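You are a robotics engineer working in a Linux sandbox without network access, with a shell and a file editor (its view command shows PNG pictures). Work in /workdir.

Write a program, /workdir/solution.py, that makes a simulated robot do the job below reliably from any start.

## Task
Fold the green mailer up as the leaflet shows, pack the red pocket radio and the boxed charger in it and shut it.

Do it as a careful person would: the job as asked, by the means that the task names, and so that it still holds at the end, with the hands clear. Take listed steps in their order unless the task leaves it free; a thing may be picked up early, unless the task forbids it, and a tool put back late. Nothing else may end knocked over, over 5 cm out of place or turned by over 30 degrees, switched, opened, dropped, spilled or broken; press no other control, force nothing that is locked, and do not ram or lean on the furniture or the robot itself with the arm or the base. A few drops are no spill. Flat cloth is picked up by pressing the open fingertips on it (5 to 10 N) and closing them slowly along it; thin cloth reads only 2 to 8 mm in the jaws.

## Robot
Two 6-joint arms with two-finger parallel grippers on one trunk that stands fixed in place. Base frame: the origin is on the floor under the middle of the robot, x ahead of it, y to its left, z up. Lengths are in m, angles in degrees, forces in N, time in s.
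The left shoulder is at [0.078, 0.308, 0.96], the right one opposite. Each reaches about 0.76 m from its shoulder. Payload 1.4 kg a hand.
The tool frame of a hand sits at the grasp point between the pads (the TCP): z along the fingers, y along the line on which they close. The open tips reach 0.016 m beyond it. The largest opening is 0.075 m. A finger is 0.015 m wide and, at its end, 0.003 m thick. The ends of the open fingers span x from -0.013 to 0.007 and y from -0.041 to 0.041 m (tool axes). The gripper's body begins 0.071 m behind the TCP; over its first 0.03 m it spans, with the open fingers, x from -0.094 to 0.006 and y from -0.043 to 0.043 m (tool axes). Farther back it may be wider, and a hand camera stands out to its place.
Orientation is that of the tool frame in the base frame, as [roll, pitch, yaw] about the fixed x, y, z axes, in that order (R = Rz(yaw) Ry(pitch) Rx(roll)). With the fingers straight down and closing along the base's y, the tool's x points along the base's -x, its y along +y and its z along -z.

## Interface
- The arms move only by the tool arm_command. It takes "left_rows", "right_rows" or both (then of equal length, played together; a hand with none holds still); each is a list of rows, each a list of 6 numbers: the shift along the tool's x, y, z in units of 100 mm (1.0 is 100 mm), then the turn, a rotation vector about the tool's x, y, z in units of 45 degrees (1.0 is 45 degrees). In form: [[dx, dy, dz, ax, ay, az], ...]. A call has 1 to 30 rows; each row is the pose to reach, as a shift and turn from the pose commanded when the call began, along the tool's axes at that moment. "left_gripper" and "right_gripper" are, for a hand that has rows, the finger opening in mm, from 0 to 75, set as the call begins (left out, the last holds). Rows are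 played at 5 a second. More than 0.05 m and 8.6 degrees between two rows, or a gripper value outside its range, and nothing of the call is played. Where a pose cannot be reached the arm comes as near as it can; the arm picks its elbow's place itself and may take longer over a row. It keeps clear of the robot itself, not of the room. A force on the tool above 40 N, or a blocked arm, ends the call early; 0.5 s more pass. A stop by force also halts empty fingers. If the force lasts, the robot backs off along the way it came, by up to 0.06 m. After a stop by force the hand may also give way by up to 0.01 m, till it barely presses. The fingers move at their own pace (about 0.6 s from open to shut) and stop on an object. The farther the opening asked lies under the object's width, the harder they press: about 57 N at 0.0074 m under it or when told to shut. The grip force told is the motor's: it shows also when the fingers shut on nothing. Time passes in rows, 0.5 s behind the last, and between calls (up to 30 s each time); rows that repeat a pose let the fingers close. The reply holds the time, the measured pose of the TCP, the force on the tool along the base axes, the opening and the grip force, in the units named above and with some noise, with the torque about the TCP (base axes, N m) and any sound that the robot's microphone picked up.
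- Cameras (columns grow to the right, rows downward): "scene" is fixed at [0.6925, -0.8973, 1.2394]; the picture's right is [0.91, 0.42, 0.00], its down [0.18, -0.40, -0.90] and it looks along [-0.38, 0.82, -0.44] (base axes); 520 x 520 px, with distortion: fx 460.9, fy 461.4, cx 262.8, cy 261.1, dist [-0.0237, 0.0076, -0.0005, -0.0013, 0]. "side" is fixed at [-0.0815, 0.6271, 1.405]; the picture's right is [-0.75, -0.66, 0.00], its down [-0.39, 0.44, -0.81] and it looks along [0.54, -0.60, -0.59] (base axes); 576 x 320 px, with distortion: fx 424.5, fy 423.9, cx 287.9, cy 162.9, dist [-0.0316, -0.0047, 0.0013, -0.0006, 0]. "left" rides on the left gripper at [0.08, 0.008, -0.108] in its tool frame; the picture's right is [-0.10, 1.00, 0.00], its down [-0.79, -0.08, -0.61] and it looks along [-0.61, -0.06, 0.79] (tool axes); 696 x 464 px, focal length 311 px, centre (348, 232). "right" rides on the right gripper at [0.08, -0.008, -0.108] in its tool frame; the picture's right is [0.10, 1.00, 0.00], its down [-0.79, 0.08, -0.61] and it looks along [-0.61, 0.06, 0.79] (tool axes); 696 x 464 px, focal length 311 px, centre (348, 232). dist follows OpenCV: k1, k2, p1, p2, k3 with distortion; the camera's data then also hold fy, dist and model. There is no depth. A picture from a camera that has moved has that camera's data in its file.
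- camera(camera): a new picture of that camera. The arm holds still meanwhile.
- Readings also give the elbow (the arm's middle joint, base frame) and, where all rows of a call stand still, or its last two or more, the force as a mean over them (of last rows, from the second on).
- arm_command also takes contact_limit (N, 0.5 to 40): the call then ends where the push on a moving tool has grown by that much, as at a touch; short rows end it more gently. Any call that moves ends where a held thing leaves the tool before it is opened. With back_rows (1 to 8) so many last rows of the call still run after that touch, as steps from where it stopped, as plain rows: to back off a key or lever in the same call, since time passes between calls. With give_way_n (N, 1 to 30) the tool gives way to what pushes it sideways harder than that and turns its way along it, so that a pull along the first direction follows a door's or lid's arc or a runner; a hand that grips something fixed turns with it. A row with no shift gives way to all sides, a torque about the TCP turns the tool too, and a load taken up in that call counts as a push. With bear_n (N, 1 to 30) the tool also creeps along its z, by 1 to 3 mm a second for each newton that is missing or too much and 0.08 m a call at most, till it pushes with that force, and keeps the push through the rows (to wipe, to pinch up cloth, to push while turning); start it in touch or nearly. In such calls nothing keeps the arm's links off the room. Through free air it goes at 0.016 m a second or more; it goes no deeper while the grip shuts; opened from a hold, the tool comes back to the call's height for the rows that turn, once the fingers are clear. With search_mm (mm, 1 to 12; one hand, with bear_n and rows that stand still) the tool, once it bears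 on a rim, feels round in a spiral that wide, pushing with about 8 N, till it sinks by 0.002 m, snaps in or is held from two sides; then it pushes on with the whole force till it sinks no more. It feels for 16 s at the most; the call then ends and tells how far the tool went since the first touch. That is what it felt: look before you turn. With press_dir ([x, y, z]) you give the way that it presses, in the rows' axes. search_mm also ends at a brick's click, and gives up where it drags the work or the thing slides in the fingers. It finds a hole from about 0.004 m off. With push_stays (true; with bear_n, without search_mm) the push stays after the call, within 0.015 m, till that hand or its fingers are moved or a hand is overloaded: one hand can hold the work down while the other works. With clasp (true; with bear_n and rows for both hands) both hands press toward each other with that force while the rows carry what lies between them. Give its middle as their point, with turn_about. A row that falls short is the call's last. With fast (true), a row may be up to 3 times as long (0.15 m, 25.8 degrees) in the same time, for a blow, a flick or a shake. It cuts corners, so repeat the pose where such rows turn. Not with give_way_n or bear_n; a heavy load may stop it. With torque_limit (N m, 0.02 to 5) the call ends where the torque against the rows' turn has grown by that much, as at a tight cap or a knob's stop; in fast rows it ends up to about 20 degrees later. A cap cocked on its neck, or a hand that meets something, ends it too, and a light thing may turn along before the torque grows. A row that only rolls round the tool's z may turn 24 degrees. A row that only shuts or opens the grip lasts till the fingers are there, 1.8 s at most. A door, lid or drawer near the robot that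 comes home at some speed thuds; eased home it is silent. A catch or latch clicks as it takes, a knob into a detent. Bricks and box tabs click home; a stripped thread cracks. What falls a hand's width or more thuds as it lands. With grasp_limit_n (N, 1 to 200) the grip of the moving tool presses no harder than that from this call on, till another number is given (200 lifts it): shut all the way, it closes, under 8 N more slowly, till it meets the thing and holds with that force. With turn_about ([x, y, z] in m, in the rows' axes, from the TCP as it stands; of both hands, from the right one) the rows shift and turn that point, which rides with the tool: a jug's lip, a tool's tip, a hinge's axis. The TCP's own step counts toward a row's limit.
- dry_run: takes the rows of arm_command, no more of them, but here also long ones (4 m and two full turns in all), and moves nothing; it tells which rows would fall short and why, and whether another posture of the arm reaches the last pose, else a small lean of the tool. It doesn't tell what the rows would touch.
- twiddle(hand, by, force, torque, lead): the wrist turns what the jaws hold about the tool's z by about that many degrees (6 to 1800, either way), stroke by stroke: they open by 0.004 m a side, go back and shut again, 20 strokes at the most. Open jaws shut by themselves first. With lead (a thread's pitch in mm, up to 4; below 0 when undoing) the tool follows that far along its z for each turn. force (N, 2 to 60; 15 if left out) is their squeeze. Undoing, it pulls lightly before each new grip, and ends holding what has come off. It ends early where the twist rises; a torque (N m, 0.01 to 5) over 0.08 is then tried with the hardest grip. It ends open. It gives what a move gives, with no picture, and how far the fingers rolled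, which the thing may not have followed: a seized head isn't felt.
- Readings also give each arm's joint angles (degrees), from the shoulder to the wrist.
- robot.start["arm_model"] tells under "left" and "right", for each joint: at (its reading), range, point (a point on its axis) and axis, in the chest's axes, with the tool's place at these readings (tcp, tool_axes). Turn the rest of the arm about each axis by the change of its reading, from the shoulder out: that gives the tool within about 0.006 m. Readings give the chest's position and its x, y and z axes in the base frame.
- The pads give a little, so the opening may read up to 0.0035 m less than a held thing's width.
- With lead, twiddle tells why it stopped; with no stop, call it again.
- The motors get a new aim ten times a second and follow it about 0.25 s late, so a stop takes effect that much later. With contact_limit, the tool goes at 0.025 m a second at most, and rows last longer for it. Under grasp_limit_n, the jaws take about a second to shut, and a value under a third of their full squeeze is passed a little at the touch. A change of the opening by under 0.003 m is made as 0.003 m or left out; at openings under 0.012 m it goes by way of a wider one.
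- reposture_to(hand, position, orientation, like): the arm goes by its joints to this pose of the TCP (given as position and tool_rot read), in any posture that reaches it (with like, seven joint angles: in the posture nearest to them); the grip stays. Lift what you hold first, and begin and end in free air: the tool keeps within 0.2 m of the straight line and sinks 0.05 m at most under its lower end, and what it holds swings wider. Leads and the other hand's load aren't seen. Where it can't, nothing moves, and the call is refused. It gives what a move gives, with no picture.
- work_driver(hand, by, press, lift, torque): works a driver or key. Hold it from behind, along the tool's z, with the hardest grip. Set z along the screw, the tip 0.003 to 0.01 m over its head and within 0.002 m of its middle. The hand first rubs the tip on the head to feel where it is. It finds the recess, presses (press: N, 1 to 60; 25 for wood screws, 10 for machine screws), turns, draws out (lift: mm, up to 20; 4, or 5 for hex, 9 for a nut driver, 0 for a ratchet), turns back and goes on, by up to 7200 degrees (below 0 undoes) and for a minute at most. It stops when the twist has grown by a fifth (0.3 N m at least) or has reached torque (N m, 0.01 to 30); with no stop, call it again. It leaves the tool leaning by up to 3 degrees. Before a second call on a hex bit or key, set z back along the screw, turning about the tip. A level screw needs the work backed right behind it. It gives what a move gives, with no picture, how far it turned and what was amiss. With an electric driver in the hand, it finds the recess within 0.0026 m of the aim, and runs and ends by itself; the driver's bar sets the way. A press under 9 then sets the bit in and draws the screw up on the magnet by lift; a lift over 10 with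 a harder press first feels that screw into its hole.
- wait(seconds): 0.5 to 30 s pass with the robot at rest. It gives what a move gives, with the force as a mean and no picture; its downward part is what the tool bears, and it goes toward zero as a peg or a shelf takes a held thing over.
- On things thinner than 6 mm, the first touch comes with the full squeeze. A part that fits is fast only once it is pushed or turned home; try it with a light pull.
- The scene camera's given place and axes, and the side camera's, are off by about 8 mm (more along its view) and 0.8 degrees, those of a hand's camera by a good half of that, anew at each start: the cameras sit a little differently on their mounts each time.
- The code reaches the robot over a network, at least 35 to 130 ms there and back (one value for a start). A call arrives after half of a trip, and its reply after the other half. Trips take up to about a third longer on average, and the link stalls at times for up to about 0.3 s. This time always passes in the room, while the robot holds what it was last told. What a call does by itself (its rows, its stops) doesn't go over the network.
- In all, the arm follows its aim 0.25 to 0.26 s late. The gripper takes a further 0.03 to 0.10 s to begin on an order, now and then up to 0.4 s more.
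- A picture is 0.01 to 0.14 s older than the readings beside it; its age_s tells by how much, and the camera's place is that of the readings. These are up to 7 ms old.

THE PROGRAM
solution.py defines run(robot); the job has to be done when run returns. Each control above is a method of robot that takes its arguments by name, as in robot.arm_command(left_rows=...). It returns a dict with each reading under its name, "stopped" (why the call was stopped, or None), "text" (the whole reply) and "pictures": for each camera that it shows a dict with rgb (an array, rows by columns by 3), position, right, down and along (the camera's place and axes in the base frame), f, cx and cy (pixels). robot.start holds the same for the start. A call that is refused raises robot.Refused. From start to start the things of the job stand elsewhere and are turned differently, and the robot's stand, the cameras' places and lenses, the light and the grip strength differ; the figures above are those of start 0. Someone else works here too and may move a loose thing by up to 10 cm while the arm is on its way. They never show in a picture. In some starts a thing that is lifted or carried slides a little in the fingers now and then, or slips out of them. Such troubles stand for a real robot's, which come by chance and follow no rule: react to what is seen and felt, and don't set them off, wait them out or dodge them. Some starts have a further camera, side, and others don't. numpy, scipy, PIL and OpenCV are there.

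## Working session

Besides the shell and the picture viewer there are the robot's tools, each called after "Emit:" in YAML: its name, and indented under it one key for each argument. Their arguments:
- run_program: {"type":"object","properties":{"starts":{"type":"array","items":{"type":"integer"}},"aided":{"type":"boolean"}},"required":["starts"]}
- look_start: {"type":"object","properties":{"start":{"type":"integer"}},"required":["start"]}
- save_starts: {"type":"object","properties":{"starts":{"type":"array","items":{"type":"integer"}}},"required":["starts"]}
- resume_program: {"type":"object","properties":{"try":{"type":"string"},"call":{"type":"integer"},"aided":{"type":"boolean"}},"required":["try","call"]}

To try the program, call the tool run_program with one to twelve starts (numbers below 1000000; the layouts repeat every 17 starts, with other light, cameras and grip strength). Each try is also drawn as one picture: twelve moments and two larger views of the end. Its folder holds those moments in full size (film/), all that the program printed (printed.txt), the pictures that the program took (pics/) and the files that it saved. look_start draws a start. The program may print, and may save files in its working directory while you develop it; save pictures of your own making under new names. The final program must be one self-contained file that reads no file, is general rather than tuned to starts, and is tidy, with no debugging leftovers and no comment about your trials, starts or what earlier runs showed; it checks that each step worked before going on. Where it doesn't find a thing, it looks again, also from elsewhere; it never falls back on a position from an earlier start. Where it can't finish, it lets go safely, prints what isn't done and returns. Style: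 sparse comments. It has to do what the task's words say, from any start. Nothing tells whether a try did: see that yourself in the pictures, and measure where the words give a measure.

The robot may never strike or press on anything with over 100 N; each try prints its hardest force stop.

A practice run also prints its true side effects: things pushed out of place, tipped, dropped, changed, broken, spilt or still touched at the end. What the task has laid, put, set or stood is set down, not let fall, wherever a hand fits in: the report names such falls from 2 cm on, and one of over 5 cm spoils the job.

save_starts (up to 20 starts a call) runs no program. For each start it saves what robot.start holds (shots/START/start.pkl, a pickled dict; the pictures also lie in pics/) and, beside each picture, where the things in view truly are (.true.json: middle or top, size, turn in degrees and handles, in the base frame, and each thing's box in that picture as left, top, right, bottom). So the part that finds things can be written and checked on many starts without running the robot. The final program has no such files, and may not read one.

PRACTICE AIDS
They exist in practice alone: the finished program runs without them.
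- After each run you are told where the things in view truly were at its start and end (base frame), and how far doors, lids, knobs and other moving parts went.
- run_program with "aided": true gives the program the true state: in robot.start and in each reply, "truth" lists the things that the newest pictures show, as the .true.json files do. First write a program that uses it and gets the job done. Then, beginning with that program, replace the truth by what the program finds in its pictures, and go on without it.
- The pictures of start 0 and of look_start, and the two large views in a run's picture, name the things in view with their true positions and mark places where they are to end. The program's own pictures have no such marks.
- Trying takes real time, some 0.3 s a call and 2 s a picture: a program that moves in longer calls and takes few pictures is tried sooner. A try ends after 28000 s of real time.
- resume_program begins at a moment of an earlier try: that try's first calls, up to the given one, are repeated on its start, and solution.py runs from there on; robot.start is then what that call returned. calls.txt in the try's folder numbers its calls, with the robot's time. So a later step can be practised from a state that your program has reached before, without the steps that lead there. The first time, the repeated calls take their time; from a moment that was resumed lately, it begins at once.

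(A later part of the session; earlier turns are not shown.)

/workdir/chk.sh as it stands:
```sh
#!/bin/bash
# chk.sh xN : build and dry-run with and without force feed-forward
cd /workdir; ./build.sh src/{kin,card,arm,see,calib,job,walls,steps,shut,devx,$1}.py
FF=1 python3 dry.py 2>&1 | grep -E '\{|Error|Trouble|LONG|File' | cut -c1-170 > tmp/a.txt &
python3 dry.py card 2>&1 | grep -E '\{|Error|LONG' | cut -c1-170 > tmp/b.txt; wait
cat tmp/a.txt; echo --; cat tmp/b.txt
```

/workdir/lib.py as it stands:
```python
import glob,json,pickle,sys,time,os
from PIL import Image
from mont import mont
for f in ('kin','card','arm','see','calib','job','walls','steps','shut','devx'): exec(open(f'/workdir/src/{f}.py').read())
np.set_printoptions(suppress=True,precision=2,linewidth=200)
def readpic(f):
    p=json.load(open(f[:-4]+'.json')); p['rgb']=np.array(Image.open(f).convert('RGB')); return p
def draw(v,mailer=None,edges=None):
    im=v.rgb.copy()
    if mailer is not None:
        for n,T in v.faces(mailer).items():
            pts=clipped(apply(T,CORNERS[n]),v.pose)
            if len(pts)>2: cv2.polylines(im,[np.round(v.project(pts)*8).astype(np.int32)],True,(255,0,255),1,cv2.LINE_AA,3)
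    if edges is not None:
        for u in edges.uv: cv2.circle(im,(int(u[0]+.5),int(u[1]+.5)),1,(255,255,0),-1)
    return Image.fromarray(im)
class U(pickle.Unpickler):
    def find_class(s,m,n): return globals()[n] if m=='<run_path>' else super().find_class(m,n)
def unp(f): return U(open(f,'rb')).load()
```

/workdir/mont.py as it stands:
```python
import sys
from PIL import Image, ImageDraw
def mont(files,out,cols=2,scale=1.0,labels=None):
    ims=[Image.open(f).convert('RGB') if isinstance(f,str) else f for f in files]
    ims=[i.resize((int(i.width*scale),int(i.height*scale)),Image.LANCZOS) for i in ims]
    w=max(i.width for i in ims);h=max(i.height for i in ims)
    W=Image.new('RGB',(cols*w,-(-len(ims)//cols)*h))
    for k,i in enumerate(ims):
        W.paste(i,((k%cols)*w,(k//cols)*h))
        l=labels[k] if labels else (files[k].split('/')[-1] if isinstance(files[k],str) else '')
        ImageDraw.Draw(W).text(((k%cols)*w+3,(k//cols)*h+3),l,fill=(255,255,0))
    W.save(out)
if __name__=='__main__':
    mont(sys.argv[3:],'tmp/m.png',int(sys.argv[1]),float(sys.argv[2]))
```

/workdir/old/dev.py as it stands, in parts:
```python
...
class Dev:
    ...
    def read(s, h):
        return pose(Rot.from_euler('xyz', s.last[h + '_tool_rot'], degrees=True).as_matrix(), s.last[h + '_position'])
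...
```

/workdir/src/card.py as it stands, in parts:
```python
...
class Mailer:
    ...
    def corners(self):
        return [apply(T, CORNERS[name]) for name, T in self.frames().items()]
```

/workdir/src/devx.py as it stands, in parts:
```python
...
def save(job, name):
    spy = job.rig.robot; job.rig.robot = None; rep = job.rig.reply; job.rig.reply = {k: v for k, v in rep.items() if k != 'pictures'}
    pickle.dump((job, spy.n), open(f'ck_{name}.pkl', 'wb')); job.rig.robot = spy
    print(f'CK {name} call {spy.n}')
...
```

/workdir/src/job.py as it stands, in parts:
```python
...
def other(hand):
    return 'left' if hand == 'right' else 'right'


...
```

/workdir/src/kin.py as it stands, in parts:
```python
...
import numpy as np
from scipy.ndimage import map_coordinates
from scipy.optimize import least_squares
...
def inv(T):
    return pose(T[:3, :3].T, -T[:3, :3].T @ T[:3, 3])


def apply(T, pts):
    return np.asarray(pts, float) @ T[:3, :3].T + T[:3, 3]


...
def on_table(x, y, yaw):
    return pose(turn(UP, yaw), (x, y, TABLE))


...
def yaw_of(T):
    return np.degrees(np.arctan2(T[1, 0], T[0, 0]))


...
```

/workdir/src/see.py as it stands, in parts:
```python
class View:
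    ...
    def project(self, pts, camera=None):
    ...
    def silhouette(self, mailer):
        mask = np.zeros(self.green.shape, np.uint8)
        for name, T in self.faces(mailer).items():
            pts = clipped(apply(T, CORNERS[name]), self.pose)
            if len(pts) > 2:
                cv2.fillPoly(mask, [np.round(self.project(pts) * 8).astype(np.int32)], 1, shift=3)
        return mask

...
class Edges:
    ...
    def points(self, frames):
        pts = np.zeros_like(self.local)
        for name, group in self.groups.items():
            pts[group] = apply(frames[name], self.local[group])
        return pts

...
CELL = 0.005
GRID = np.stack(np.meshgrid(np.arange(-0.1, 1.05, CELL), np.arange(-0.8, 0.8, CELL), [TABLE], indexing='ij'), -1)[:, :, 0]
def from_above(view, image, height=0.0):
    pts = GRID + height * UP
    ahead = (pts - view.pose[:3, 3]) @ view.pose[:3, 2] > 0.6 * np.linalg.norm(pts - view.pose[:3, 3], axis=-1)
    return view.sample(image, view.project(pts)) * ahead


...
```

Emit:
run_program:
  starts: [17,23,24,29,31,21]
  aided: true

```text
start 17: the program ran to its end; ended at 64 s after 39 calls; force stops 0; side effects: none; picture: runs/065_start17/film.png
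truly, at the start (base frame, m): green mailer middle [0.472, -0.105, 0.741], turned -95.0 degrees; red pocket radio middle [0.547, -0.313, 0.749], turned 49.0 degrees; green mailer inside top [0.476, -0.105, 0.743], turned -95.0 degrees; boxed charger middle [0.362, 0.16, 0.748], turned -160.0 degrees; green mailer left front ear middle [0.403, 0.014, 0.741], turned to -0.0 degrees (shut 90.0, open 0.0); green mailer front wall middle [0.392, -0.098, 0.741], turned to 0.0 degrees (shut 90.0, open 0.0); green mailer left outer wall middle [0.482, 0.017, 0.741], turned to -0.0 degrees (shut 90.0, open 0.0); green mailer left wall top middle [0.485, 0.05, 0.741], turned to -0.0 degrees (shut 90.0, open 0.0); green mailer left inner wall middle [0.488, 0.081, 0.741], turned to -0.0 degrees (shut 90.0, open 0.0); green mailer right front ear middle [0.384, -0.21, 0.741], turned to -0.0 degrees (shut 90.0, open 0.0); green mailer left back ear middle [0.56, 0.001, 0.741], turned to 0.0 degrees (shut 90.0, open 0.0); green mailer back wall middle [0.553, -0.111, 0.741], turned to -0.0 degrees (shut 90.0, open 0.0); green mailer right outer wall middle [0.462, -0.227, 0.741], turned to -0.0 degrees (shut 90.0, open 0.0); green mailer right wall top middle [0.459, -0.259, 0.741], turned to -0.0 degrees (shut 90.0, open 0.0); green mailer right inner wall middle [0.457, -0.29, 0.741], turned to -0.0 degrees (shut 90.0, open 0.0); green mailer right back ear middle [0.542, -0.223, 0.741], turned to 0.0 degrees (shut 90.0, open 0.0)
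truly, at the end (base frame, m): green mailer middle [0.472, -0.105, 0.741], turned -95.0 degrees; red pocket radio middle [0.547, -0.313, 0.749], turned 49.0 degrees; green mailer inside top [0.476, -0.105, 0.743], turned -95.0 degrees; boxed charger middle [0.362, 0.16, 0.748], turned -160.0 degrees; green mailer right inner wall middle [0.457, -0.29, 0.741], turned to -0.0 degrees (shut 90.0, open 0.0); green mailer right front ear middle [0.384, -0.21, 0.741], turned to -0.0 degrees (shut 90.0, open 0.0); green mailer right wall top middle [0.459, -0.259, 0.741], turned to -0.0 degrees (shut 90.0, open 0.0); green mailer right outer wall middle [0.462, -0.227, 0.741], turned to -0.0 degrees (shut 90.0, open 0.0); leaflet middle [0.622, 0.309, 0.873], turned -87.0 degrees; green mailer right back ear middle [0.542, -0.223, 0.741], turned to 0.0 degrees (shut 90.0, open 0.0); green mailer front wall middle [0.392, -0.098, 0.741], turned to 0.0 degrees (shut 90.0, open 0.0)
truly, parts that move: green mailer left front ear turns from 90 (shut) to 0 (open) degrees: -0 at the start, -0 to -0 on the way, -0 at the end; green mailer front wall turns from 90 (shut) to 0 (open) degrees: 0 at the start, 0 to 0 on the way, 0 at the end; green mailer left outer wall turns from 90 (shut) to 0 (open) degrees: -0 at the start, -0 to -0 on the way, -0 at the end; green mailer left wall top turns from 90 (shut) to 0 (open) degrees: -0 at the start, -0 to -0 on the way, -0 at the end; green mailer left inner wall turns from 90 (shut) to 0 (open) degrees: -0 at the start, -0 to -0 on the way, -0 at the end; green mailer right front ear turns from 90 (shut) to 0 (open) degrees: -0 at the start, -0 to -0 on the way, -0 at the end; green mailer left back ear turns from 90 (shut) to 0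 (open) degrees: 0 at the start, 0 to 0 on the way, 0 at the end; green mailer back wall turns from 90 (shut) to 0 (open) degrees: -0 at the start, -0 to -0 on the way, -0 at the end
blank [9.3 3.2] 0.5 rms 0.69 10 60
CK seen call 39

start 23: the program ran to its end; ended at 62 s after 39 calls; force stops 0; side effects: none; picture: runs/065_start23/film.png
truly, at the start (base frame, m): green mailer middle [0.548, -0.133, 0.741], turned 53.0 degrees; red pocket radio middle [0.703, -0.307, 0.749], turned -6.0 degrees; green mailer inside top [0.545, -0.13, 0.743], turned 53.0 degrees; boxed charger middle [0.511, 0.251, 0.748], turned 159.0 degrees; green mailer left back ear middle [0.417, -0.174, 0.741], turned to 0.0 degrees (shut 90.0, open 0.0); green mailer left lid wing middle [0.358, -0.118, 0.741], turned to 0.0 degrees (shut 90.0, open 0.0); green mailer left inner wall middle [0.435, -0.281, 0.741], turned to -0.0 degrees (shut 90.0, open 0.0); green mailer left wall top middle [0.454, -0.256, 0.741], turned to -0.0 degrees (shut 90.0, open 0.0); green mailer left outer wall middle [0.474, -0.23, 0.741], turned to -0.0 degrees (shut 90.0, open 0.0); green mailer lid middle [0.421, -0.036, 0.741], turned to -0.0 degrees (shut 90.0, open 0.0); green mailer back wall middle [0.484, -0.084, 0.741], turned to -0.0 degrees (shut 90.0, open 0.0); green mailer left front ear middle [0.543, -0.27, 0.741], turned to -0.0 degrees (shut 90.0, open 0.0); green mailer tuck flap middle [0.361, 0.01, 0.741], turned to -0.0 degrees (shut 90.0, open 0.0); green mailer front wall middle [0.612, -0.182, 0.741], turned to 0.0 degrees (shut 90.0, open 0.0); green mailer right lid wing middle [0.484, 0.046, 0.741], turned to 0.0 degrees (shut 90.0, open 0.0); green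 mailer right back ear middle [0.553, 0.004, 0.741], turned to 0.0 degrees (shut 90.0, open 0.0)
truly, at the end (base frame, m): green mailer middle [0.548, -0.133, 0.741], turned 53.0 degrees; red pocket radio middle [0.703, -0.307, 0.749], turned -6.0 degrees; green mailer inside top [0.545, -0.13, 0.743], turned 53.0 degrees; boxed charger middle [0.511, 0.251, 0.748], turned 159.0 degrees; green mailer left inner wall middle [0.435, -0.281, 0.741], turned to -0.0 degrees (shut 90.0, open 0.0); green mailer left wall top middle [0.454, -0.256, 0.741], turned to -0.0 degrees (shut 90.0, open 0.0); green mailer left outer wall middle [0.474, -0.23, 0.741], turned to -0.0 degrees (shut 90.0, open 0.0); green mailer left back ear middle [0.417, -0.174, 0.741], turned to 0.0 degrees (shut 90.0, open 0.0); green mailer left front ear middle [0.543, -0.27, 0.741], turned to -0.0 degrees (shut 90.0, open 0.0); green mailer left lid wing middle [0.358, -0.118, 0.741], turned to 0.0 degrees (shut 90.0, open 0.0)
truly, parts that move: green mailer left back ear turns from 90 (shut) to 0 (open) degrees: 0 at the start, 0 to 0 on the way, 0 at the end; green mailer left lid wing turns from 90 (shut) to 0 (open) degrees: 0 at the start, 0 to 0 on the way, 0 at the end; green mailer left inner wall turns from 90 (shut) to 0 (open) degrees: -0 at the start, -0 to -0 on the way, -0 at the end; green mailer left wall top turns from 90 (shut) to 0 (open) degrees: -0 at the start, -0 to -0 on the way, -0 at the end; green mailer left outer wall turns from 90 (shut) to 0 (open) degrees: -0 at the start, -0 to -0 on the way, -0 at the end; green mailer lid turns from 90 (shut) to 0 (open) degrees: -0 at the start, -0 to -0 on the way, -0 at the end; green mailer back wall turns from 90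 (shut) to 0 (open) degrees: -0 at the start, -0 to -0 on the way, -0 at the end; green mailer left front ear turns from 90 (shut) to 0 (open) degrees: -0 at the start, -0 to -0 on the way, -0 at the end
blank [-1.6  6.1] -0.1 rms 0.85 10 60
CK seen call 39

start 24: the program ran to its end; ended at 68 s after 41 calls; force stops 0; side effects: none; picture: runs/065_start24/film.png
truly, at the start (base frame, m): green mailer middle [0.309, -0.064, 0.741], turned 143.0 degrees; red pocket radio middle [0.282, -0.352, 0.749], turned -169.0 degrees; green mailer inside top [0.307, -0.067, 0.743], turned 143.0 degrees; boxed charger middle [0.287, 0.228, 0.748], turned 105.0 degrees; green mailer right front ear middle [0.267, 0.067, 0.741], turned to -0.0 degrees (shut 90.0, open 0.0); green mailer right outer wall middle [0.211, 0.01, 0.741], turned to -0.0 degrees (shut 90.0, open 0.0); green mailer right wall top middle [0.185, 0.029, 0.741], turned to -0.0 degrees (shut 90.0, open 0.0); green mailer front wall middle [0.357, 0.001, 0.741], turned to 0.0 degrees (shut 90.0, open 0.0); green mailer left back ear middle [0.352, -0.194, 0.741], turned to 0.0 degrees (shut 90.0, open 0.0); green mailer right inner wall middle [0.16, 0.048, 0.741], turned to -0.0 degrees (shut 90.0, open 0.0); green mailer left lid wing middle [0.296, -0.253, 0.741], turned to 0.0 degrees (shut 90.0, open 0.0); green mailer left outer wall middle [0.408, -0.137, 0.741], turned to -0.0 degrees (shut 90.0, open 0.0); green mailer left wall top middle [0.434, -0.156, 0.741], turned to -0.0 degrees (shut 90.0, open 0.0); green mailer right back ear middle [0.172, -0.06, 0.741], turned to 0.0 degrees (shut 90.0, open 0.0); green mailer back wall middle [0.261, -0.128, 0.741], turned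 to -0.0 degrees (shut 90.0, open 0.0); green mailer left inner wall middle [0.459, -0.175, 0.741], turned to -0.0 degrees (shut 90.0, open 0.0)
truly, at the end (base frame, m): green mailer middle [0.309, -0.064, 0.741], turned 143.0 degrees; red pocket radio middle [0.282, -0.352, 0.749], turned -169.0 degrees; green mailer inside top [0.307, -0.067, 0.743], turned 143.0 degrees; boxed charger middle [0.287, 0.228, 0.748], turned 105.0 degrees; green mailer left lid wing middle [0.296, -0.253, 0.741], turned to 0.0 degrees (shut 90.0, open 0.0); green mailer tuck flap middle [0.169, -0.252, 0.741], turned to -0.0 degrees (shut 90.0, open 0.0); leaflet middle [0.515, 0.32, 0.873], turned -80.0 degrees; green mailer lid middle [0.214, -0.192, 0.741], turned to -0.0 degrees (shut 90.0, open 0.0); green mailer left back ear middle [0.352, -0.194, 0.741], turned to 0.0 degrees (shut 90.0, open 0.0); green mailer back wall middle [0.261, -0.128, 0.741], turned to -0.0 degrees (shut 90.0, open 0.0); green mailer left inner wall middle [0.459, -0.175, 0.741], turned to -0.0 degrees (shut 90.0, open 0.0); green mailer left wall top middle [0.434, -0.156, 0.741], turned to -0.0 degrees (shut 90.0, open 0.0); green mailer left outer wall middle [0.408, -0.137, 0.741], turned to -0.0 degrees (shut 90.0, open 0.0); green mailer right lid wing middle [0.131, -0.13, 0.741], turned to 0.0 degrees (shut 90.0, open 0.0); green mailer right front ear middle [0.267, 0.067, 0.741], turned to -0.0 degrees (shut 90.0, open 0.0); green mailer right back ear middle [0.172, -0.06, 0.741], turned to 0.0 degrees (shut 90.0, open 0.0)
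truly, parts that move: green mailer right front ear turns from 90 (shut) to 0 (open) degrees: -0 at the start, -0 to -0 on the way, -0 at the end; green mailer right outer wall turns from 90 (shut) to 0 (open) degrees: -0 at the start, -0 to -0 on the way, -0 at the end; green mailer right wall top turns from 90 (shut) to 0 (open) degrees: -0 at the start, -0 to -0 on the way, -0 at the end; green mailer front wall turns from 90 (shut) to 0 (open) degrees: 0 at the start, 0 to 0 on the way, 0 at the end; green mailer left back ear turns from 90 (shut) to 0 (open) degrees: 0 at the start, 0 to 0 on the way, 0 at the end; green mailer right inner wall turns from 90 (shut) to 0 (open) degrees: -0 at the start, -0 to -0 on the way, -0 at the end; green mailer left lid wing turns from 90 (shut) to 0 (open) degrees: 0 at the start, 0 to 0 on the way, 0 at the end; green mailer left outer wall turns from 90 (shut) to 0 (open) degrees: -0 at the start, -0 to -0 on the way, -0 at the end
blank [-11.2  -2.2] -0.6 rms 0.69 11 66
CK seen call 41

start 29: the program ran to its end; ended at 58 s after 39 calls; force stops 0; side effects: none; picture: runs/065_start29/film.png
truly, at the start (base frame, m): green mailer middle [0.495, -0.19, 0.741], turned 123.0 degrees; red pocket radio middle [0.411, -0.461, 0.749], turned 128.0 degrees; green mailer inside top [0.491, -0.192, 0.743], turned 123.0 degrees; boxed charger middle [0.497, 0.114, 0.748], turned -28.0 degrees; green mailer tuck flap middle [0.298, -0.318, 0.741], turned to -0.0 degrees (shut 90.0, open 0.0); green mailer left lid wing middle [0.417, -0.363, 0.741], turned to 0.0 degrees (shut 90.0, open 0.0); leaflet middle [0.683, 0.267, 0.873], turned -95.0 degrees; green mailer lid middle [0.361, -0.277,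 0.741], turned to -0.0 degrees (shut 90.0, open 0.0); green mailer left back ear middle [0.49, -0.327, 0.741], turned to 0.0 degrees (shut 90.0, open 0.0)
truly, at the end (base frame, m): green mailer middle [0.495, -0.19, 0.741], turned 123.0 degrees; red pocket radio middle [0.411, -0.461, 0.749], turned 128.0 degrees; green mailer inside top [0.491, -0.192, 0.743], turned 123.0 degrees; boxed charger middle [0.497, 0.114, 0.748], turned -28.0 degrees; green mailer tuck flap middle [0.298, -0.318, 0.741], turned to -0.0 degrees (shut 90.0, open 0.0); green mailer left lid wing middle [0.417, -0.363, 0.741], turned to 0.0 degrees (shut 90.0, open 0.0); green mailer lid middle [0.361, -0.277, 0.741], turned to -0.0 degrees (shut 90.0, open 0.0); green mailer left back ear middle [0.49, -0.327, 0.741], turned to 0.0 degrees (shut 90.0, open 0.0); green mailer right lid wing middle [0.304, -0.19, 0.741], turned to 0.0 degrees (shut 90.0, open 0.0); green mailer back wall middle [0.427, -0.234, 0.741], turned to -0.0 degrees (shut 90.0, open 0.0); green mailer right back ear middle [0.367, -0.139, 0.741], turned to 0.0 degrees (shut 90.0, open 0.0); green mailer left outer wall middle [0.561, -0.292, 0.741], turned to -0.0 degrees (shut 90.0, open 0.0); green mailer left wall top middle [0.579, -0.319, 0.741], turned to -0.0 degrees (shut 90.0, open 0.0); green mailer left inner wall middle [0.596, -0.346, 0.741], turned to -0.0 degrees (shut 90.0, open 0.0); green mailer right outer wall middle [0.428, -0.087, 0.741], turned to -0.0 degrees (shut 90.0, open 0.0); green mailer right wall top middle [0.41, -0.06, 0.741], turned to -0.0 degrees (shut 90.0, open 0.0)
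truly, parts that move: green mailer tuck flap turns from 90 (shut) to 0 (open) degrees: -0 at the start, -0 to -0 on the way, -0 at the end; green mailer left lid wing turns from 90 (shut) to 0 (open) degrees: 0 at the start, 0 to 0 on the way, 0 at the end; green mailer lid turns from 90 (shut) to 0 (open) degrees: -0 at the start, -0 to -0 on the way, -0 at the end; green mailer left back ear turns from 90 (shut) to 0 (open) degrees: 0 at the start, 0 to 0 on the way, 0 at the end; green mailer right lid wing turns from 90 (shut) to 0 (open) degrees: 0 at the start, 0 to 0 on the way, 0 at the end; green mailer back wall turns from 90 (shut) to 0 (open) degrees: -0 at the start, -0 to -0 on the way, -0 at the end; green mailer right back ear turns from 90 (shut) to 0 (open) degrees: 0 at the start, 0 to 0 on the way, 0 at the end; green mailer left outer wall turns from 90 (shut) to 0 (open) degrees: -0 at the start, -0 to -0 on the way, -0 at the end
blank [ 0.8 -2.6] -0.0 rms 0.64 10 56
CK seen call 39

start 31: the program ran to its end; ended at 64 s after 39 calls; force stops 0; side effects: none; picture: runs/065_start31/film.png
truly, at the start (base frame, m): green mailer middle [0.422, 0.001, 0.741], turned -152.0 degrees; red pocket radio middle [0.329, -0.261, 0.749], turned 49.0 degrees; green mailer inside top [0.424, -0.003, 0.743], turned -152.0 degrees; boxed charger middle [0.321, 0.423, 0.748], turned 126.0 degrees; green mailer right inner wall middle [0.257, -0.085, 0.741], turned to -0.0 degrees (shut 90.0, open 0.0); green mailer right wall top middle [0.285, -0.071, 0.741], turned to -0.0 degrees (shut 90.0, open 0.0); green mailer front wall middle [0.385, 0.072, 0.741], turned to 0.0 degrees (shut 90.0, open 0.0); green mailer right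 outer wall middle [0.313, -0.056, 0.741], turned to -0.0 degrees (shut 90.0, open 0.0); green mailer right front ear middle [0.286, 0.019, 0.741], turned to -0.0 degrees (shut 90.0, open 0.0); green mailer right back ear middle [0.359, -0.121, 0.741], turned to 0.0 degrees (shut 90.0, open 0.0); green mailer left front ear middle [0.485, 0.123, 0.741], turned to -0.0 degrees (shut 90.0, open 0.0); green mailer right lid wing middle [0.404, -0.189, 0.741], turned to 0.0 degrees (shut 90.0, open 0.0); green mailer back wall middle [0.459, -0.071, 0.741], turned to -0.0 degrees (shut 90.0, open 0.0); green mailer left outer wall middle [0.531, 0.057, 0.741], turned to -0.0 degrees (shut 90.0, open 0.0); green mailer lid middle [0.496, -0.141, 0.741], turned to -0.0 degrees (shut 90.0, open 0.0); green mailer left wall top middle [0.559, 0.072, 0.741], turned to -0.0 degrees (shut 90.0, open 0.0)
truly, at the end (base frame, m): green mailer middle [0.422, 0.001, 0.741], turned -152.0 degrees; red pocket radio middle [0.329, -0.261, 0.749], turned 49.0 degrees; green mailer inside top [0.424, -0.003, 0.743], turned -152.0 degrees; boxed charger middle [0.321, 0.423, 0.748], turned 126.0 degrees; leaflet middle [0.562, 0.421, 0.873], turned -102.0 degrees; green mailer right lid wing middle [0.404, -0.189, 0.741], turned to 0.0 degrees (shut 90.0, open 0.0); green mailer right back ear middle [0.359, -0.121, 0.741], turned to 0.0 degrees (shut 90.0, open 0.0); green mailer tuck flap middle [0.531, -0.207, 0.741], turned to -0.0 degrees (shut 90.0, open 0.0); green mailer right inner wall middle [0.257, -0.085, 0.741], turned to -0.0 degrees (shut 90.0, open 0.0); green mailer right wall top middle [0.285, -0.071, 0.741], turned to -0.0 degrees (shut 90.0, open 0.0); green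 mailer lid middle [0.496, -0.141, 0.741], turned to -0.0 degrees (shut 90.0, open 0.0); green mailer left front ear middle [0.485, 0.123, 0.741], turned to -0.0 degrees (shut 90.0, open 0.0); green mailer front wall middle [0.385, 0.072, 0.741], turned to 0.0 degrees (shut 90.0, open 0.0); green mailer right outer wall middle [0.313, -0.056, 0.741], turned to -0.0 degrees (shut 90.0, open 0.0)
truly, parts that move: green mailer right inner wall turns from 90 (shut) to 0 (open) degrees: -0 at the start, -0 to -0 on the way, -0 at the end; green mailer right wall top turns from 90 (shut) to 0 (open) degrees: -0 at the start, -0 to -0 on the way, -0 at the end; green mailer front wall turns from 90 (shut) to 0 (open) degrees: 0 at the start, 0 to 0 on the way, 0 at the end; green mailer right outer wall turns from 90 (shut) to 0 (open) degrees: -0 at the start, -0 to -0 on the way, -0 at the end; green mailer right front ear turns from 90 (shut) to 0 (open) degrees: -0 at the start, -0 to -0 on the way, -0 at the end; green mailer right back ear turns from 90 (shut) to 0 (open) degrees: 0 at the start, 0 to 0 on the way, 0 at the end; green mailer left front ear turns from 90 (shut) to 0 (open) degrees: -0 at the start, -0 to -0 on the way, -0 at the end; green mailer right lid wing turns from 90 (shut) to 0 (open) degrees: 0 at the start, 0 to 0 on the way, 0 at the end
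blank [ 3.7 -3.3] -0.5 rms 0.97 10 60
CK seen call 39

start 21: the program ran to its end; ended at 68 s after 39 calls; force stops 0; side effects: none; picture: runs/065_start21/film.png
truly, at the start (base frame, m): green mailer middle [0.424, 0.078, 0.741], turned -96.0 degrees; red pocket radio middle [0.549, -0.263, 0.749], turned 76.0 degrees; green mailer inside top [0.428, 0.078, 0.743], turned -96.0 degrees; boxed charger middle [0.523, 0.371, 0.748], turned 39.0 degrees; green mailer left inner wall middle [0.442, 0.264, 0.741], turned to -0.0 degrees (shut 90.0, open 0.0); green mailer left front ear middle [0.356, 0.198, 0.741], turned to -0.0 degrees (shut 90.0, open 0.0); green mailer left wall top middle [0.439, 0.233, 0.741], turned to -0.0 degrees (shut 90.0, open 0.0); green mailer right inner wall middle [0.406, -0.107, 0.741], turned to -0.0 degrees (shut 90.0, open 0.0); green mailer left outer wall middle [0.436, 0.2, 0.741], turned to -0.0 degrees (shut 90.0, open 0.0)
truly, at the end (base frame, m): green mailer middle [0.424, 0.078, 0.741], turned -96.0 degrees; red pocket radio middle [0.549, -0.263, 0.749], turned 76.0 degrees; green mailer inside top [0.428, 0.078, 0.743], turned -96.0 degrees; boxed charger middle [0.523, 0.371, 0.748], turned 39.0 degrees; green mailer left inner wall middle [0.442, 0.264, 0.741], turned to -0.0 degrees (shut 90.0, open 0.0); green mailer left front ear middle [0.356, 0.198, 0.741], turned to -0.0 degrees (shut 90.0, open 0.0); green mailer left wall top middle [0.439, 0.233, 0.741], turned to -0.0 degrees (shut 90.0, open 0.0); green mailer left outer wall middle [0.436, 0.2, 0.741], turned to -0.0 degrees (shut 90.0, open 0.0); green mailer left back ear middle [0.514, 0.183, 0.741], turned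 to 0.0 degrees (shut 90.0, open 0.0); green mailer front wall middle [0.344, 0.086, 0.741], turned to 0.0 degrees (shut 90.0, open 0.0); green mailer right inner wall middle [0.406, -0.107, 0.741], turned to -0.0 degrees (shut 90.0, open 0.0); green mailer right wall top middle [0.409, -0.076, 0.741], turned to -0.0 degrees (shut 90.0, open 0.0); leaflet middle [0.713, 0.435, 0.873], turned -84.0 degrees; green mailer right front ear middle [0.334, -0.026, 0.741], turned to -0.0 degrees (shut 90.0, open 0.0)
truly, parts that move: green mailer left inner wall turns from 90 (shut) to 0 (open) degrees: -0 at the start, -0 to -0 on the way, -0 at the end; green mailer left front ear turns from 90 (shut) to 0 (open) degrees: -0 at the start, -0 to -0 on the way, -0 at the end; green mailer left wall top turns from 90 (shut) to 0 (open) degrees: -0 at the start, -0 to -0 on the way, -0 at the end; green mailer right inner wall turns from 90 (shut) to 0 (open) degrees: -0 at the start, -0 to -0 on the way, -0 at the end; green mailer left outer wall turns from 90 (shut) to 0 (open) degrees: -0 at the start, -0 to -0 on the way, -0 at the end; green mailer left back ear turns from 90 (shut) to 0 (open) degrees: 0 at the start, 0 to 0 on the way, 0 at the end; green mailer front wall turns from 90 (shut) to 0 (open) degrees: 0 at the start, 0 to 0 on the way, 0 at the end; green mailer right wall top turns from 90 (shut) to 0 (open) degrees: -0 at the start, -0 to -0 on the way, -0 at the end
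blank [-6.3 -5. ] -0.1 rms 0.86 10 62
CK seen call 39
```

```bash
cd /workdir; cat > t16.py <<'E'
from lib import *
S=(17,23,24,29,31,21)
J={s:unp(f'runs/065_start{s}/ck_seen.pkl')[0] for s in S}
if __name__=='__main__':
    ims=[cv2.resize(v.rgb,None,fx=.55,fy=.55,interpolation=cv2.INTER_AREA) for s in (24,21) for v in J[s].views]
    Image.fromarray(np.vstack([np.hstack(ims[i:i+4]) for i in range(0,16,4)])).save('tmp/m.png')
E
python3 t16.py
```

```text
(no output)
```

View /workdir/tmp/m.png

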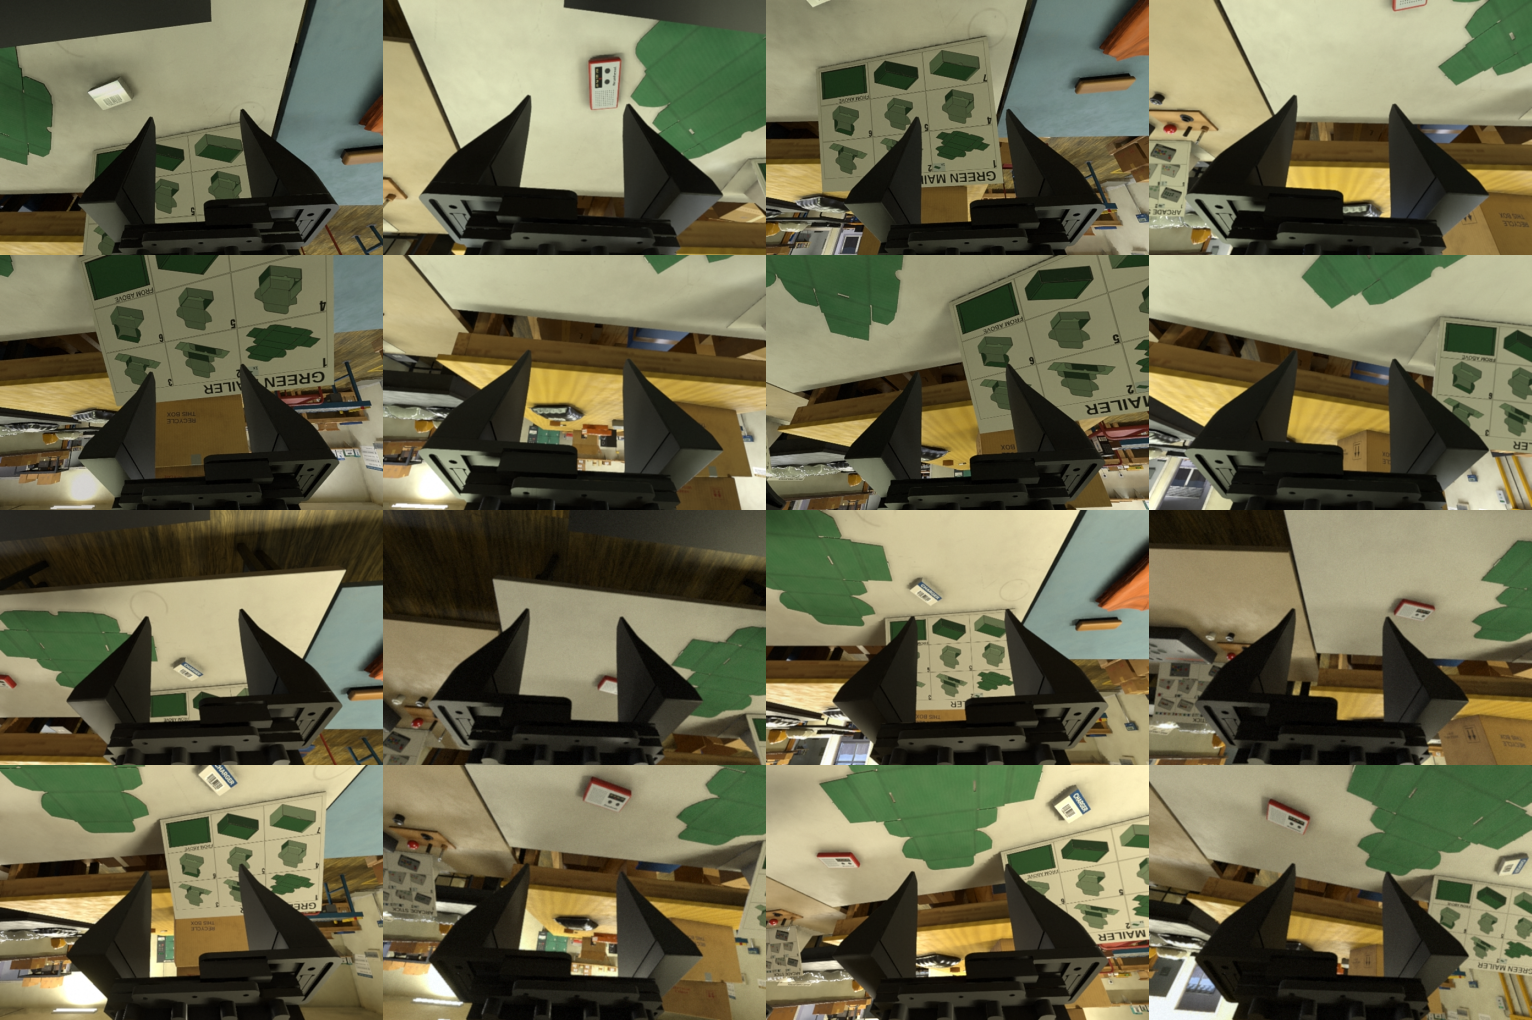

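```bash
cd /workdir; cat > src/scene.py <<'E'


def cell_of(points):
    index = np.round((np.asarray(points)[..., :2] - GRID[0, 0, :2]) / CELL).astype(int)
    return tuple(np.moveaxis(np.clip(index, 0, np.array(GRID.shape[:2]) - 1), -1, 0))


def footprint(polygons):
    mask = np.zeros(GRID.shape[:2], np.uint8)
    for pts in polygons:
        cv2.fillPoly(mask, [np.stack(cell_of(pts)[::-1], -1).astype(np.int32)], 1)
    return mask > 0


def distance_from(mask):
    return CELL * cv2.distanceTransform((~mask).astype(np.uint8), cv2.DIST_L2, 5)


def find_table(views, mailer):
    """The cells of the table's top: those of the colour round the blank that hang together with it."""
    blank = footprint(mailer.corners())
    near, votes = distance_from(blank) < 0.15, 0
    for view in views:
        rgb = cv2.GaussianBlur(view.rgb.astype(np.float32), (0, 0), 1)
        rgb = np.stack([from_above(view, rgb[..., k]) for k in range(3)], -1)
        sample = near & (from_above(view, view.plain) > 0.9)
        if sample.sum() > 200:
            ratio = np.log((rgb + 1) / np.median(rgb[sample], 0))
            votes = votes + ((np.ptp(ratio, axis=-1) < 0.09) & (np.abs(ratio[..., 1]) < 0.6))
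    top = cv2.morphologyEx((votes >= 2).astype(np.uint8), cv2.MORPH_OPEN, np.ones((3, 3), np.uint8))
    labels = label(top | (distance_from(blank) < 0.02))[0]
    return binary_fill_holes(labels == labels[cell_of(mailer.place[:3, 3])])


class Stand:
    """The leaflet's stand, placed by the right end of its foot."""
    WIDTH, DEPTH, HEIGHT, BORDER = 0.42, 0.193, 0.265, 0.012

    def __init__(self, x, y, yaw):
        self.place = on_table(x, y, yaw)

    def clearance(self, points):
        x, y, z = np.moveaxis(apply(inv(self.place), points), -1, 0)
        ahead = (z * self.DEPTH - x * self.HEIGHT) / np.hypot(self.DEPTH, self.HEIGHT)
        sides = np.stack([ahead, x - self.DEPTH, -y, y - self.WIDTH, z - self.HEIGHT])
        return np.linalg.norm(np.maximum(sides, 0), axis=0) + np.minimum(sides.max(0), 0)


def find_stand(views, mailer):
    """The slope on which the leaflet's green figures lie alike in all pictures, or None."""
    along, up = np.meshgrid(np.arange(-0.7, 0.7, 0.01), np.arange(0.02, 0.2, 0.01), indexing='ij')
    slope = np.stack([up * Stand.DEPTH / Stand.HEIGHT, along, up], -1)
    marks = []
    for view in views:
        free = cv2.dilate(view.silhouette(mailer), np.ones((15, 15), np.uint8)) == 0
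        figure = cv2.GaussianBlur((view.green & free).astype(np.float32), (0, 0), 2)
        if figure.sum() > 800:
            marks.append((view, figure))
    if len(marks) < 2:
        return None

    def agreement(x, yaw):
        pts = apply(on_table(x, 0.25, yaw), slope)
        seen = np.array([view.sample(figure, view.project(pts)) for view, figure in marks])
        return seen.sum(0) ** 2 - (seen ** 2).sum(0)

    x, yaw = 0.6, 0.0
    for xs, yaws in ((np.arange(-0.26, 0.2, 0.015), range(-21, 22, 7)), (np.arange(-0.012, 0.013, 0.004), np.arange(-6, 7, 1.5))):
        x, yaw = max(((x + dx, yaw + d) for dx in xs for d in yaws), key=lambda p: agreement(*p).sum())
    profile = np.sqrt(agreement(x, yaw).clip(0)).sum(1)
    span = int(round((Stand.WIDTH - 2 * Stand.BORDER) / 0.01))
    first = np.convolve(np.minimum(profile, 0.25 * profile.max()), np.ones(span), 'valid').argmax()
    return Stand(*apply(on_table(x, 0.25, yaw), (0, along[first, 0] - Stand.BORDER, 0))[:2], yaw)
E
sed -i 's/from scipy.ndimage import map_coordinates/from scipy.ndimage import binary_fill_holes, label, map_coordinates/' src/kin.py
sed -i "s/'see','calib'/'see','scene','calib'/" lib.py reh.py; sed -i 's/see,calib/see,scene,calib/' chk.sh
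cat > t17.py <<'E'
from t16 import *
ims=[]
for s,j in J.items():
    V=j.views+j.cal.views; t0=time.time(); tb=find_table(V,j.mailer); t1=time.time(); st=find_stand(V,j.mailer); t2=time.time()
    off=j.mailer.place[:2,3]-j.truth['green mailer']['centre'][:2]
    L=j.truth.get('leaflet')
    if L: P=on_table(*L['centre'][:2],L['yaw']+90); tr=(apply(P,(-.0965,-.21,0))[:2]+off).round(3),L['yaw']+90
    print(s,st.place[:2,3].round(3).tolist(),round(yaw_of(st.place),1),L and (tr[0].tolist(),tr[1]),round(t1-t0,1),round(t2-t1,1))
    st_=np.array([np.stack([from_above(v,v.rgb[...,k]) for k in range(3)],-1) for v in V]); st_[st_.max(-1)<40]=np.nan
    import warnings; warnings.simplefilter('ignore')
    im=np.nan_to_num(np.nanmedian(st_,0)).astype(np.uint8); im=cv2.resize(im,None,fx=1.6,fy=1.6)
    for m,c in ((tb,(255,0,0)),(st.clearance(GRID)<0.001,(0,0,255))):
        cv2.drawContours(im,cv2.findContours(cv2.resize(m.astype(np.uint8),None,fx=1.6,fy=1.6),cv2.RETR_LIST,cv2.CHAIN_APPROX_NONE)[0],-1,c,1)
    ims.append(im[::-1,::-1])
Image.fromarray(np.vstack([np.hstack(ims[i:i+3]) for i in (0,3)])).save('tmp/m.png')
E
python3 t17.py
```

```text
17 [0.551, 0.089] 5.5 ([0.546, 0.097], 3.0) 1.1 1.7
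23 [0.616, 0.141] -12.5 ([0.648, 0.137], 1.0) 0.8 1.4
24 [0.438, 0.099] 6.0 ([0.445, 0.094], 10.0) 0.9 0.9
29 [0.566, 0.07] -8.0 ([0.569, 0.064], -5.0) 0.8 1.1
31 [0.41, 0.248] -27.0 ([0.428, 0.232], -12.0) 0.7 0.4
21 [0.632, 0.218] 4.5 ([0.633, 0.211], 6.0) 1.0 1.9
```

View /workdir/tmp/m.png

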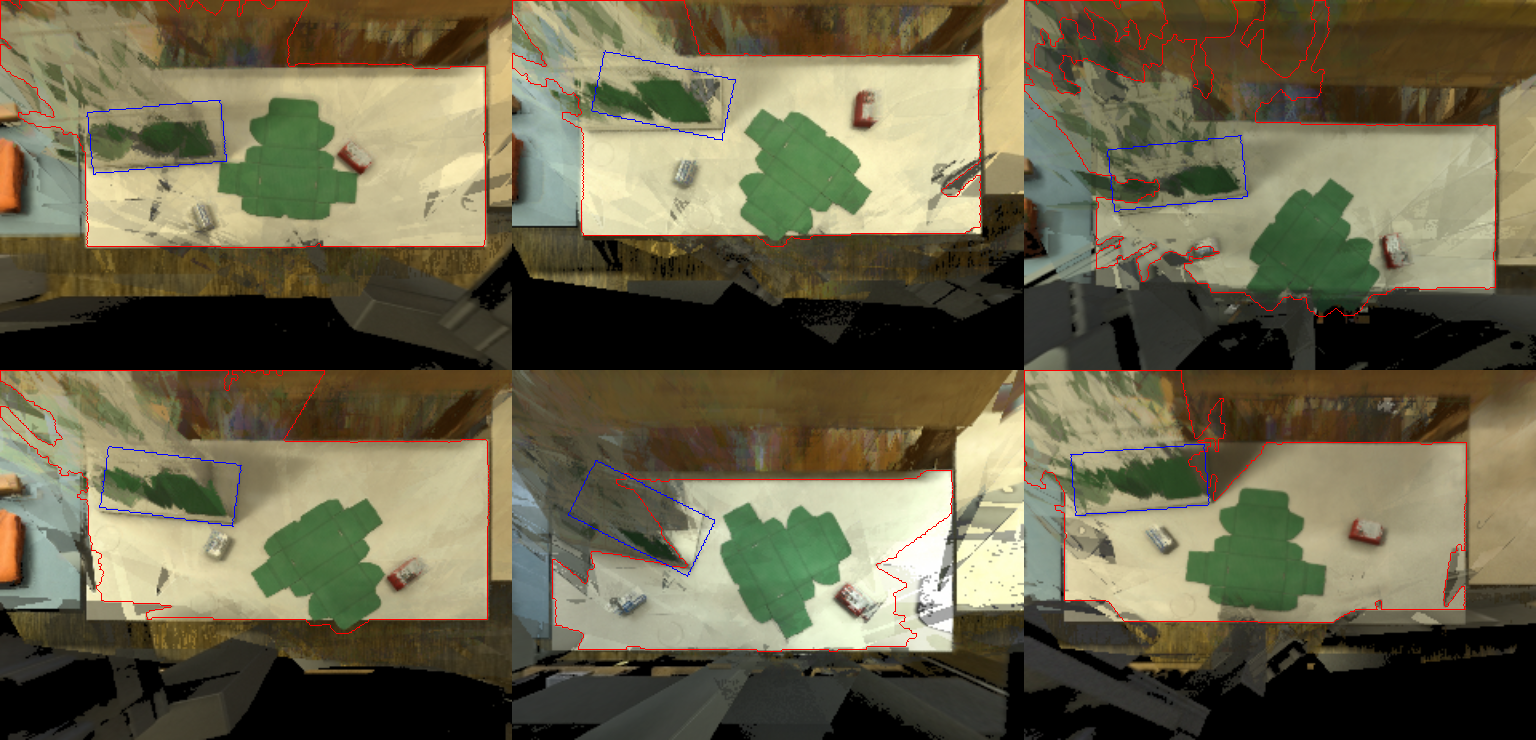

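```bash
cd /workdir; python3 - <<'E'
s=open('src/scene.py').read()
i,j=s.index('def find_table'),s.index('class Stand')
s=s[:i]+'''class Table:
    """The near edge and the ends of the top: of the cells that have the colour found round the blank."""

    def __init__(self, views, mailer):
        blank, votes = distance_from(footprint(mailer.corners())), 0
        for view in views:
            rgb = cv2.GaussianBlur(view.rgb.astype(np.float32), (0, 0), 1)
            rgb = np.stack([from_above(view, rgb[..., k]) for k in range(3)], -1)
            sample = (blank < 0.15) & (from_above(view, view.plain) > 0.9)
            if sample.sum() > 200:
                ratio = np.log((rgb + 1) / np.median(rgb[sample], 0))
                votes = votes + ((np.ptp(ratio, axis=-1) < 0.09) & (np.abs(ratio[..., 1]) < 0.6))
        labels = label(cv2.morphologyEx((votes >= 2).astype(np.uint8), cv2.MORPH_OPEN, np.ones((3, 3), np.uint8)) | (blank < 0.02))[0]
        top = labels == labels[cell_of(mailer.place[:3, 3])]
        x, y = GRID[:, 0, 0], GRID[0, :, 1]
        self.near = np.percentile(x[top.argmax(0)][top.any(0)], 35)
        band = top[(x > self.near + 0.02) & (x < self.near + 0.3) & top.any(1)]
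        self.right, self.left = np.percentile(y[band.argmax(1)], 25), np.percentile(y[::-1][band[:, ::-1].argmax(1)], 60)

    def margin(self, points):
        x, y = points[..., 0], points[..., 1]
        return np.minimum(x - self.near, np.minimum(y - self.right, self.left - y))


'''+s[j:]
s=s.replace("marks.append((view, figure))","marks.append((view, figure, (view.rgb[..., 1] > 45) * (1 - figure)))")
s=s.replace('''        seen = np.array([view.sample(figure, view.project(pts)) for view, figure in marks])
        return seen.sum(0) ** 2 - (seen ** 2).sum(0)
''','''        green, other = np.moveaxis([[view.sample(image, view.project(pts)) for image in images] for view, *images in marks], 1, 0)
        return (green.sum(0) ** 2 - (green ** 2).sum(0) - LAM * green.sum(0) * other.sum(0)) / (1 + (green + other).sum(0))
''')
s=s.replace("profile = np.sqrt(agreement(x, yaw).clip(0)).sum(1)","profile = agreement(x, yaw).clip(0).sum(1)")
s=s.replace("agreement(*p).sum())","agreement(*p).clip(0).sum())")
open('src/scene.py','w').write(s)
E
cat > t17.py <<'E'
from t16 import *
import lib
for s,j in J.items():
    V=j.views+j.cal.views; tb=Table(V,j.mailer)
    off=j.mailer.place[:2,3]-j.truth['green mailer']['centre'][:2]
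    L=j.truth.get('leaflet'); P=on_table(*L['centre'][:2],L['yaw']+90); tr=(apply(P,(-.0965,-.21,0))[:2]+off).round(3),L['yaw']+90
    o=[]
    for lib.LAM in (0.5,1,2):
        st=find_stand(V,j.mailer); o+=[1000*(st.place[:2,3]-tr[0]),round(yaw_of(st.place)-tr[1],1)]
    print(s,round(tb.near,3),round(tb.right,3),round(tb.left,3),*o)
E
python3 t17.py
```

```text
17 0.285 -0.72 0.53 [  5.49 -18.21] 2.5 [  5.49 -18.21] 2.5 [  2.44 -28.16] 2.5
23 0.32 -0.665 0.575 [-4. 11.] -1.0 [-0.81 -8.96] 0.5 [  2.91 -18.82] 2.0
24 0.14 -0.675 0.57 [-6.26 -4.79] -3.0 [-6.26 -4.79] -3.0 [ -1.61 -13.64] -0.5
29 0.275 -0.725 0.49 [-0.4  -5.12] -0.5 [-0.06 -5.41] 0.5 [ -0.85 -15.38] 0.5
31 0.18 -0.43 0.67 [-2.53 16.07] -3.5 [-2.53 16.07] -3.5 [-1.53 16.07] -3.5
21 0.27 -0.58 0.67 [-21.33   7.04] -3.0 [-20.8   -2.94] -3.0 [-12.52 -22.66] 0.0
```

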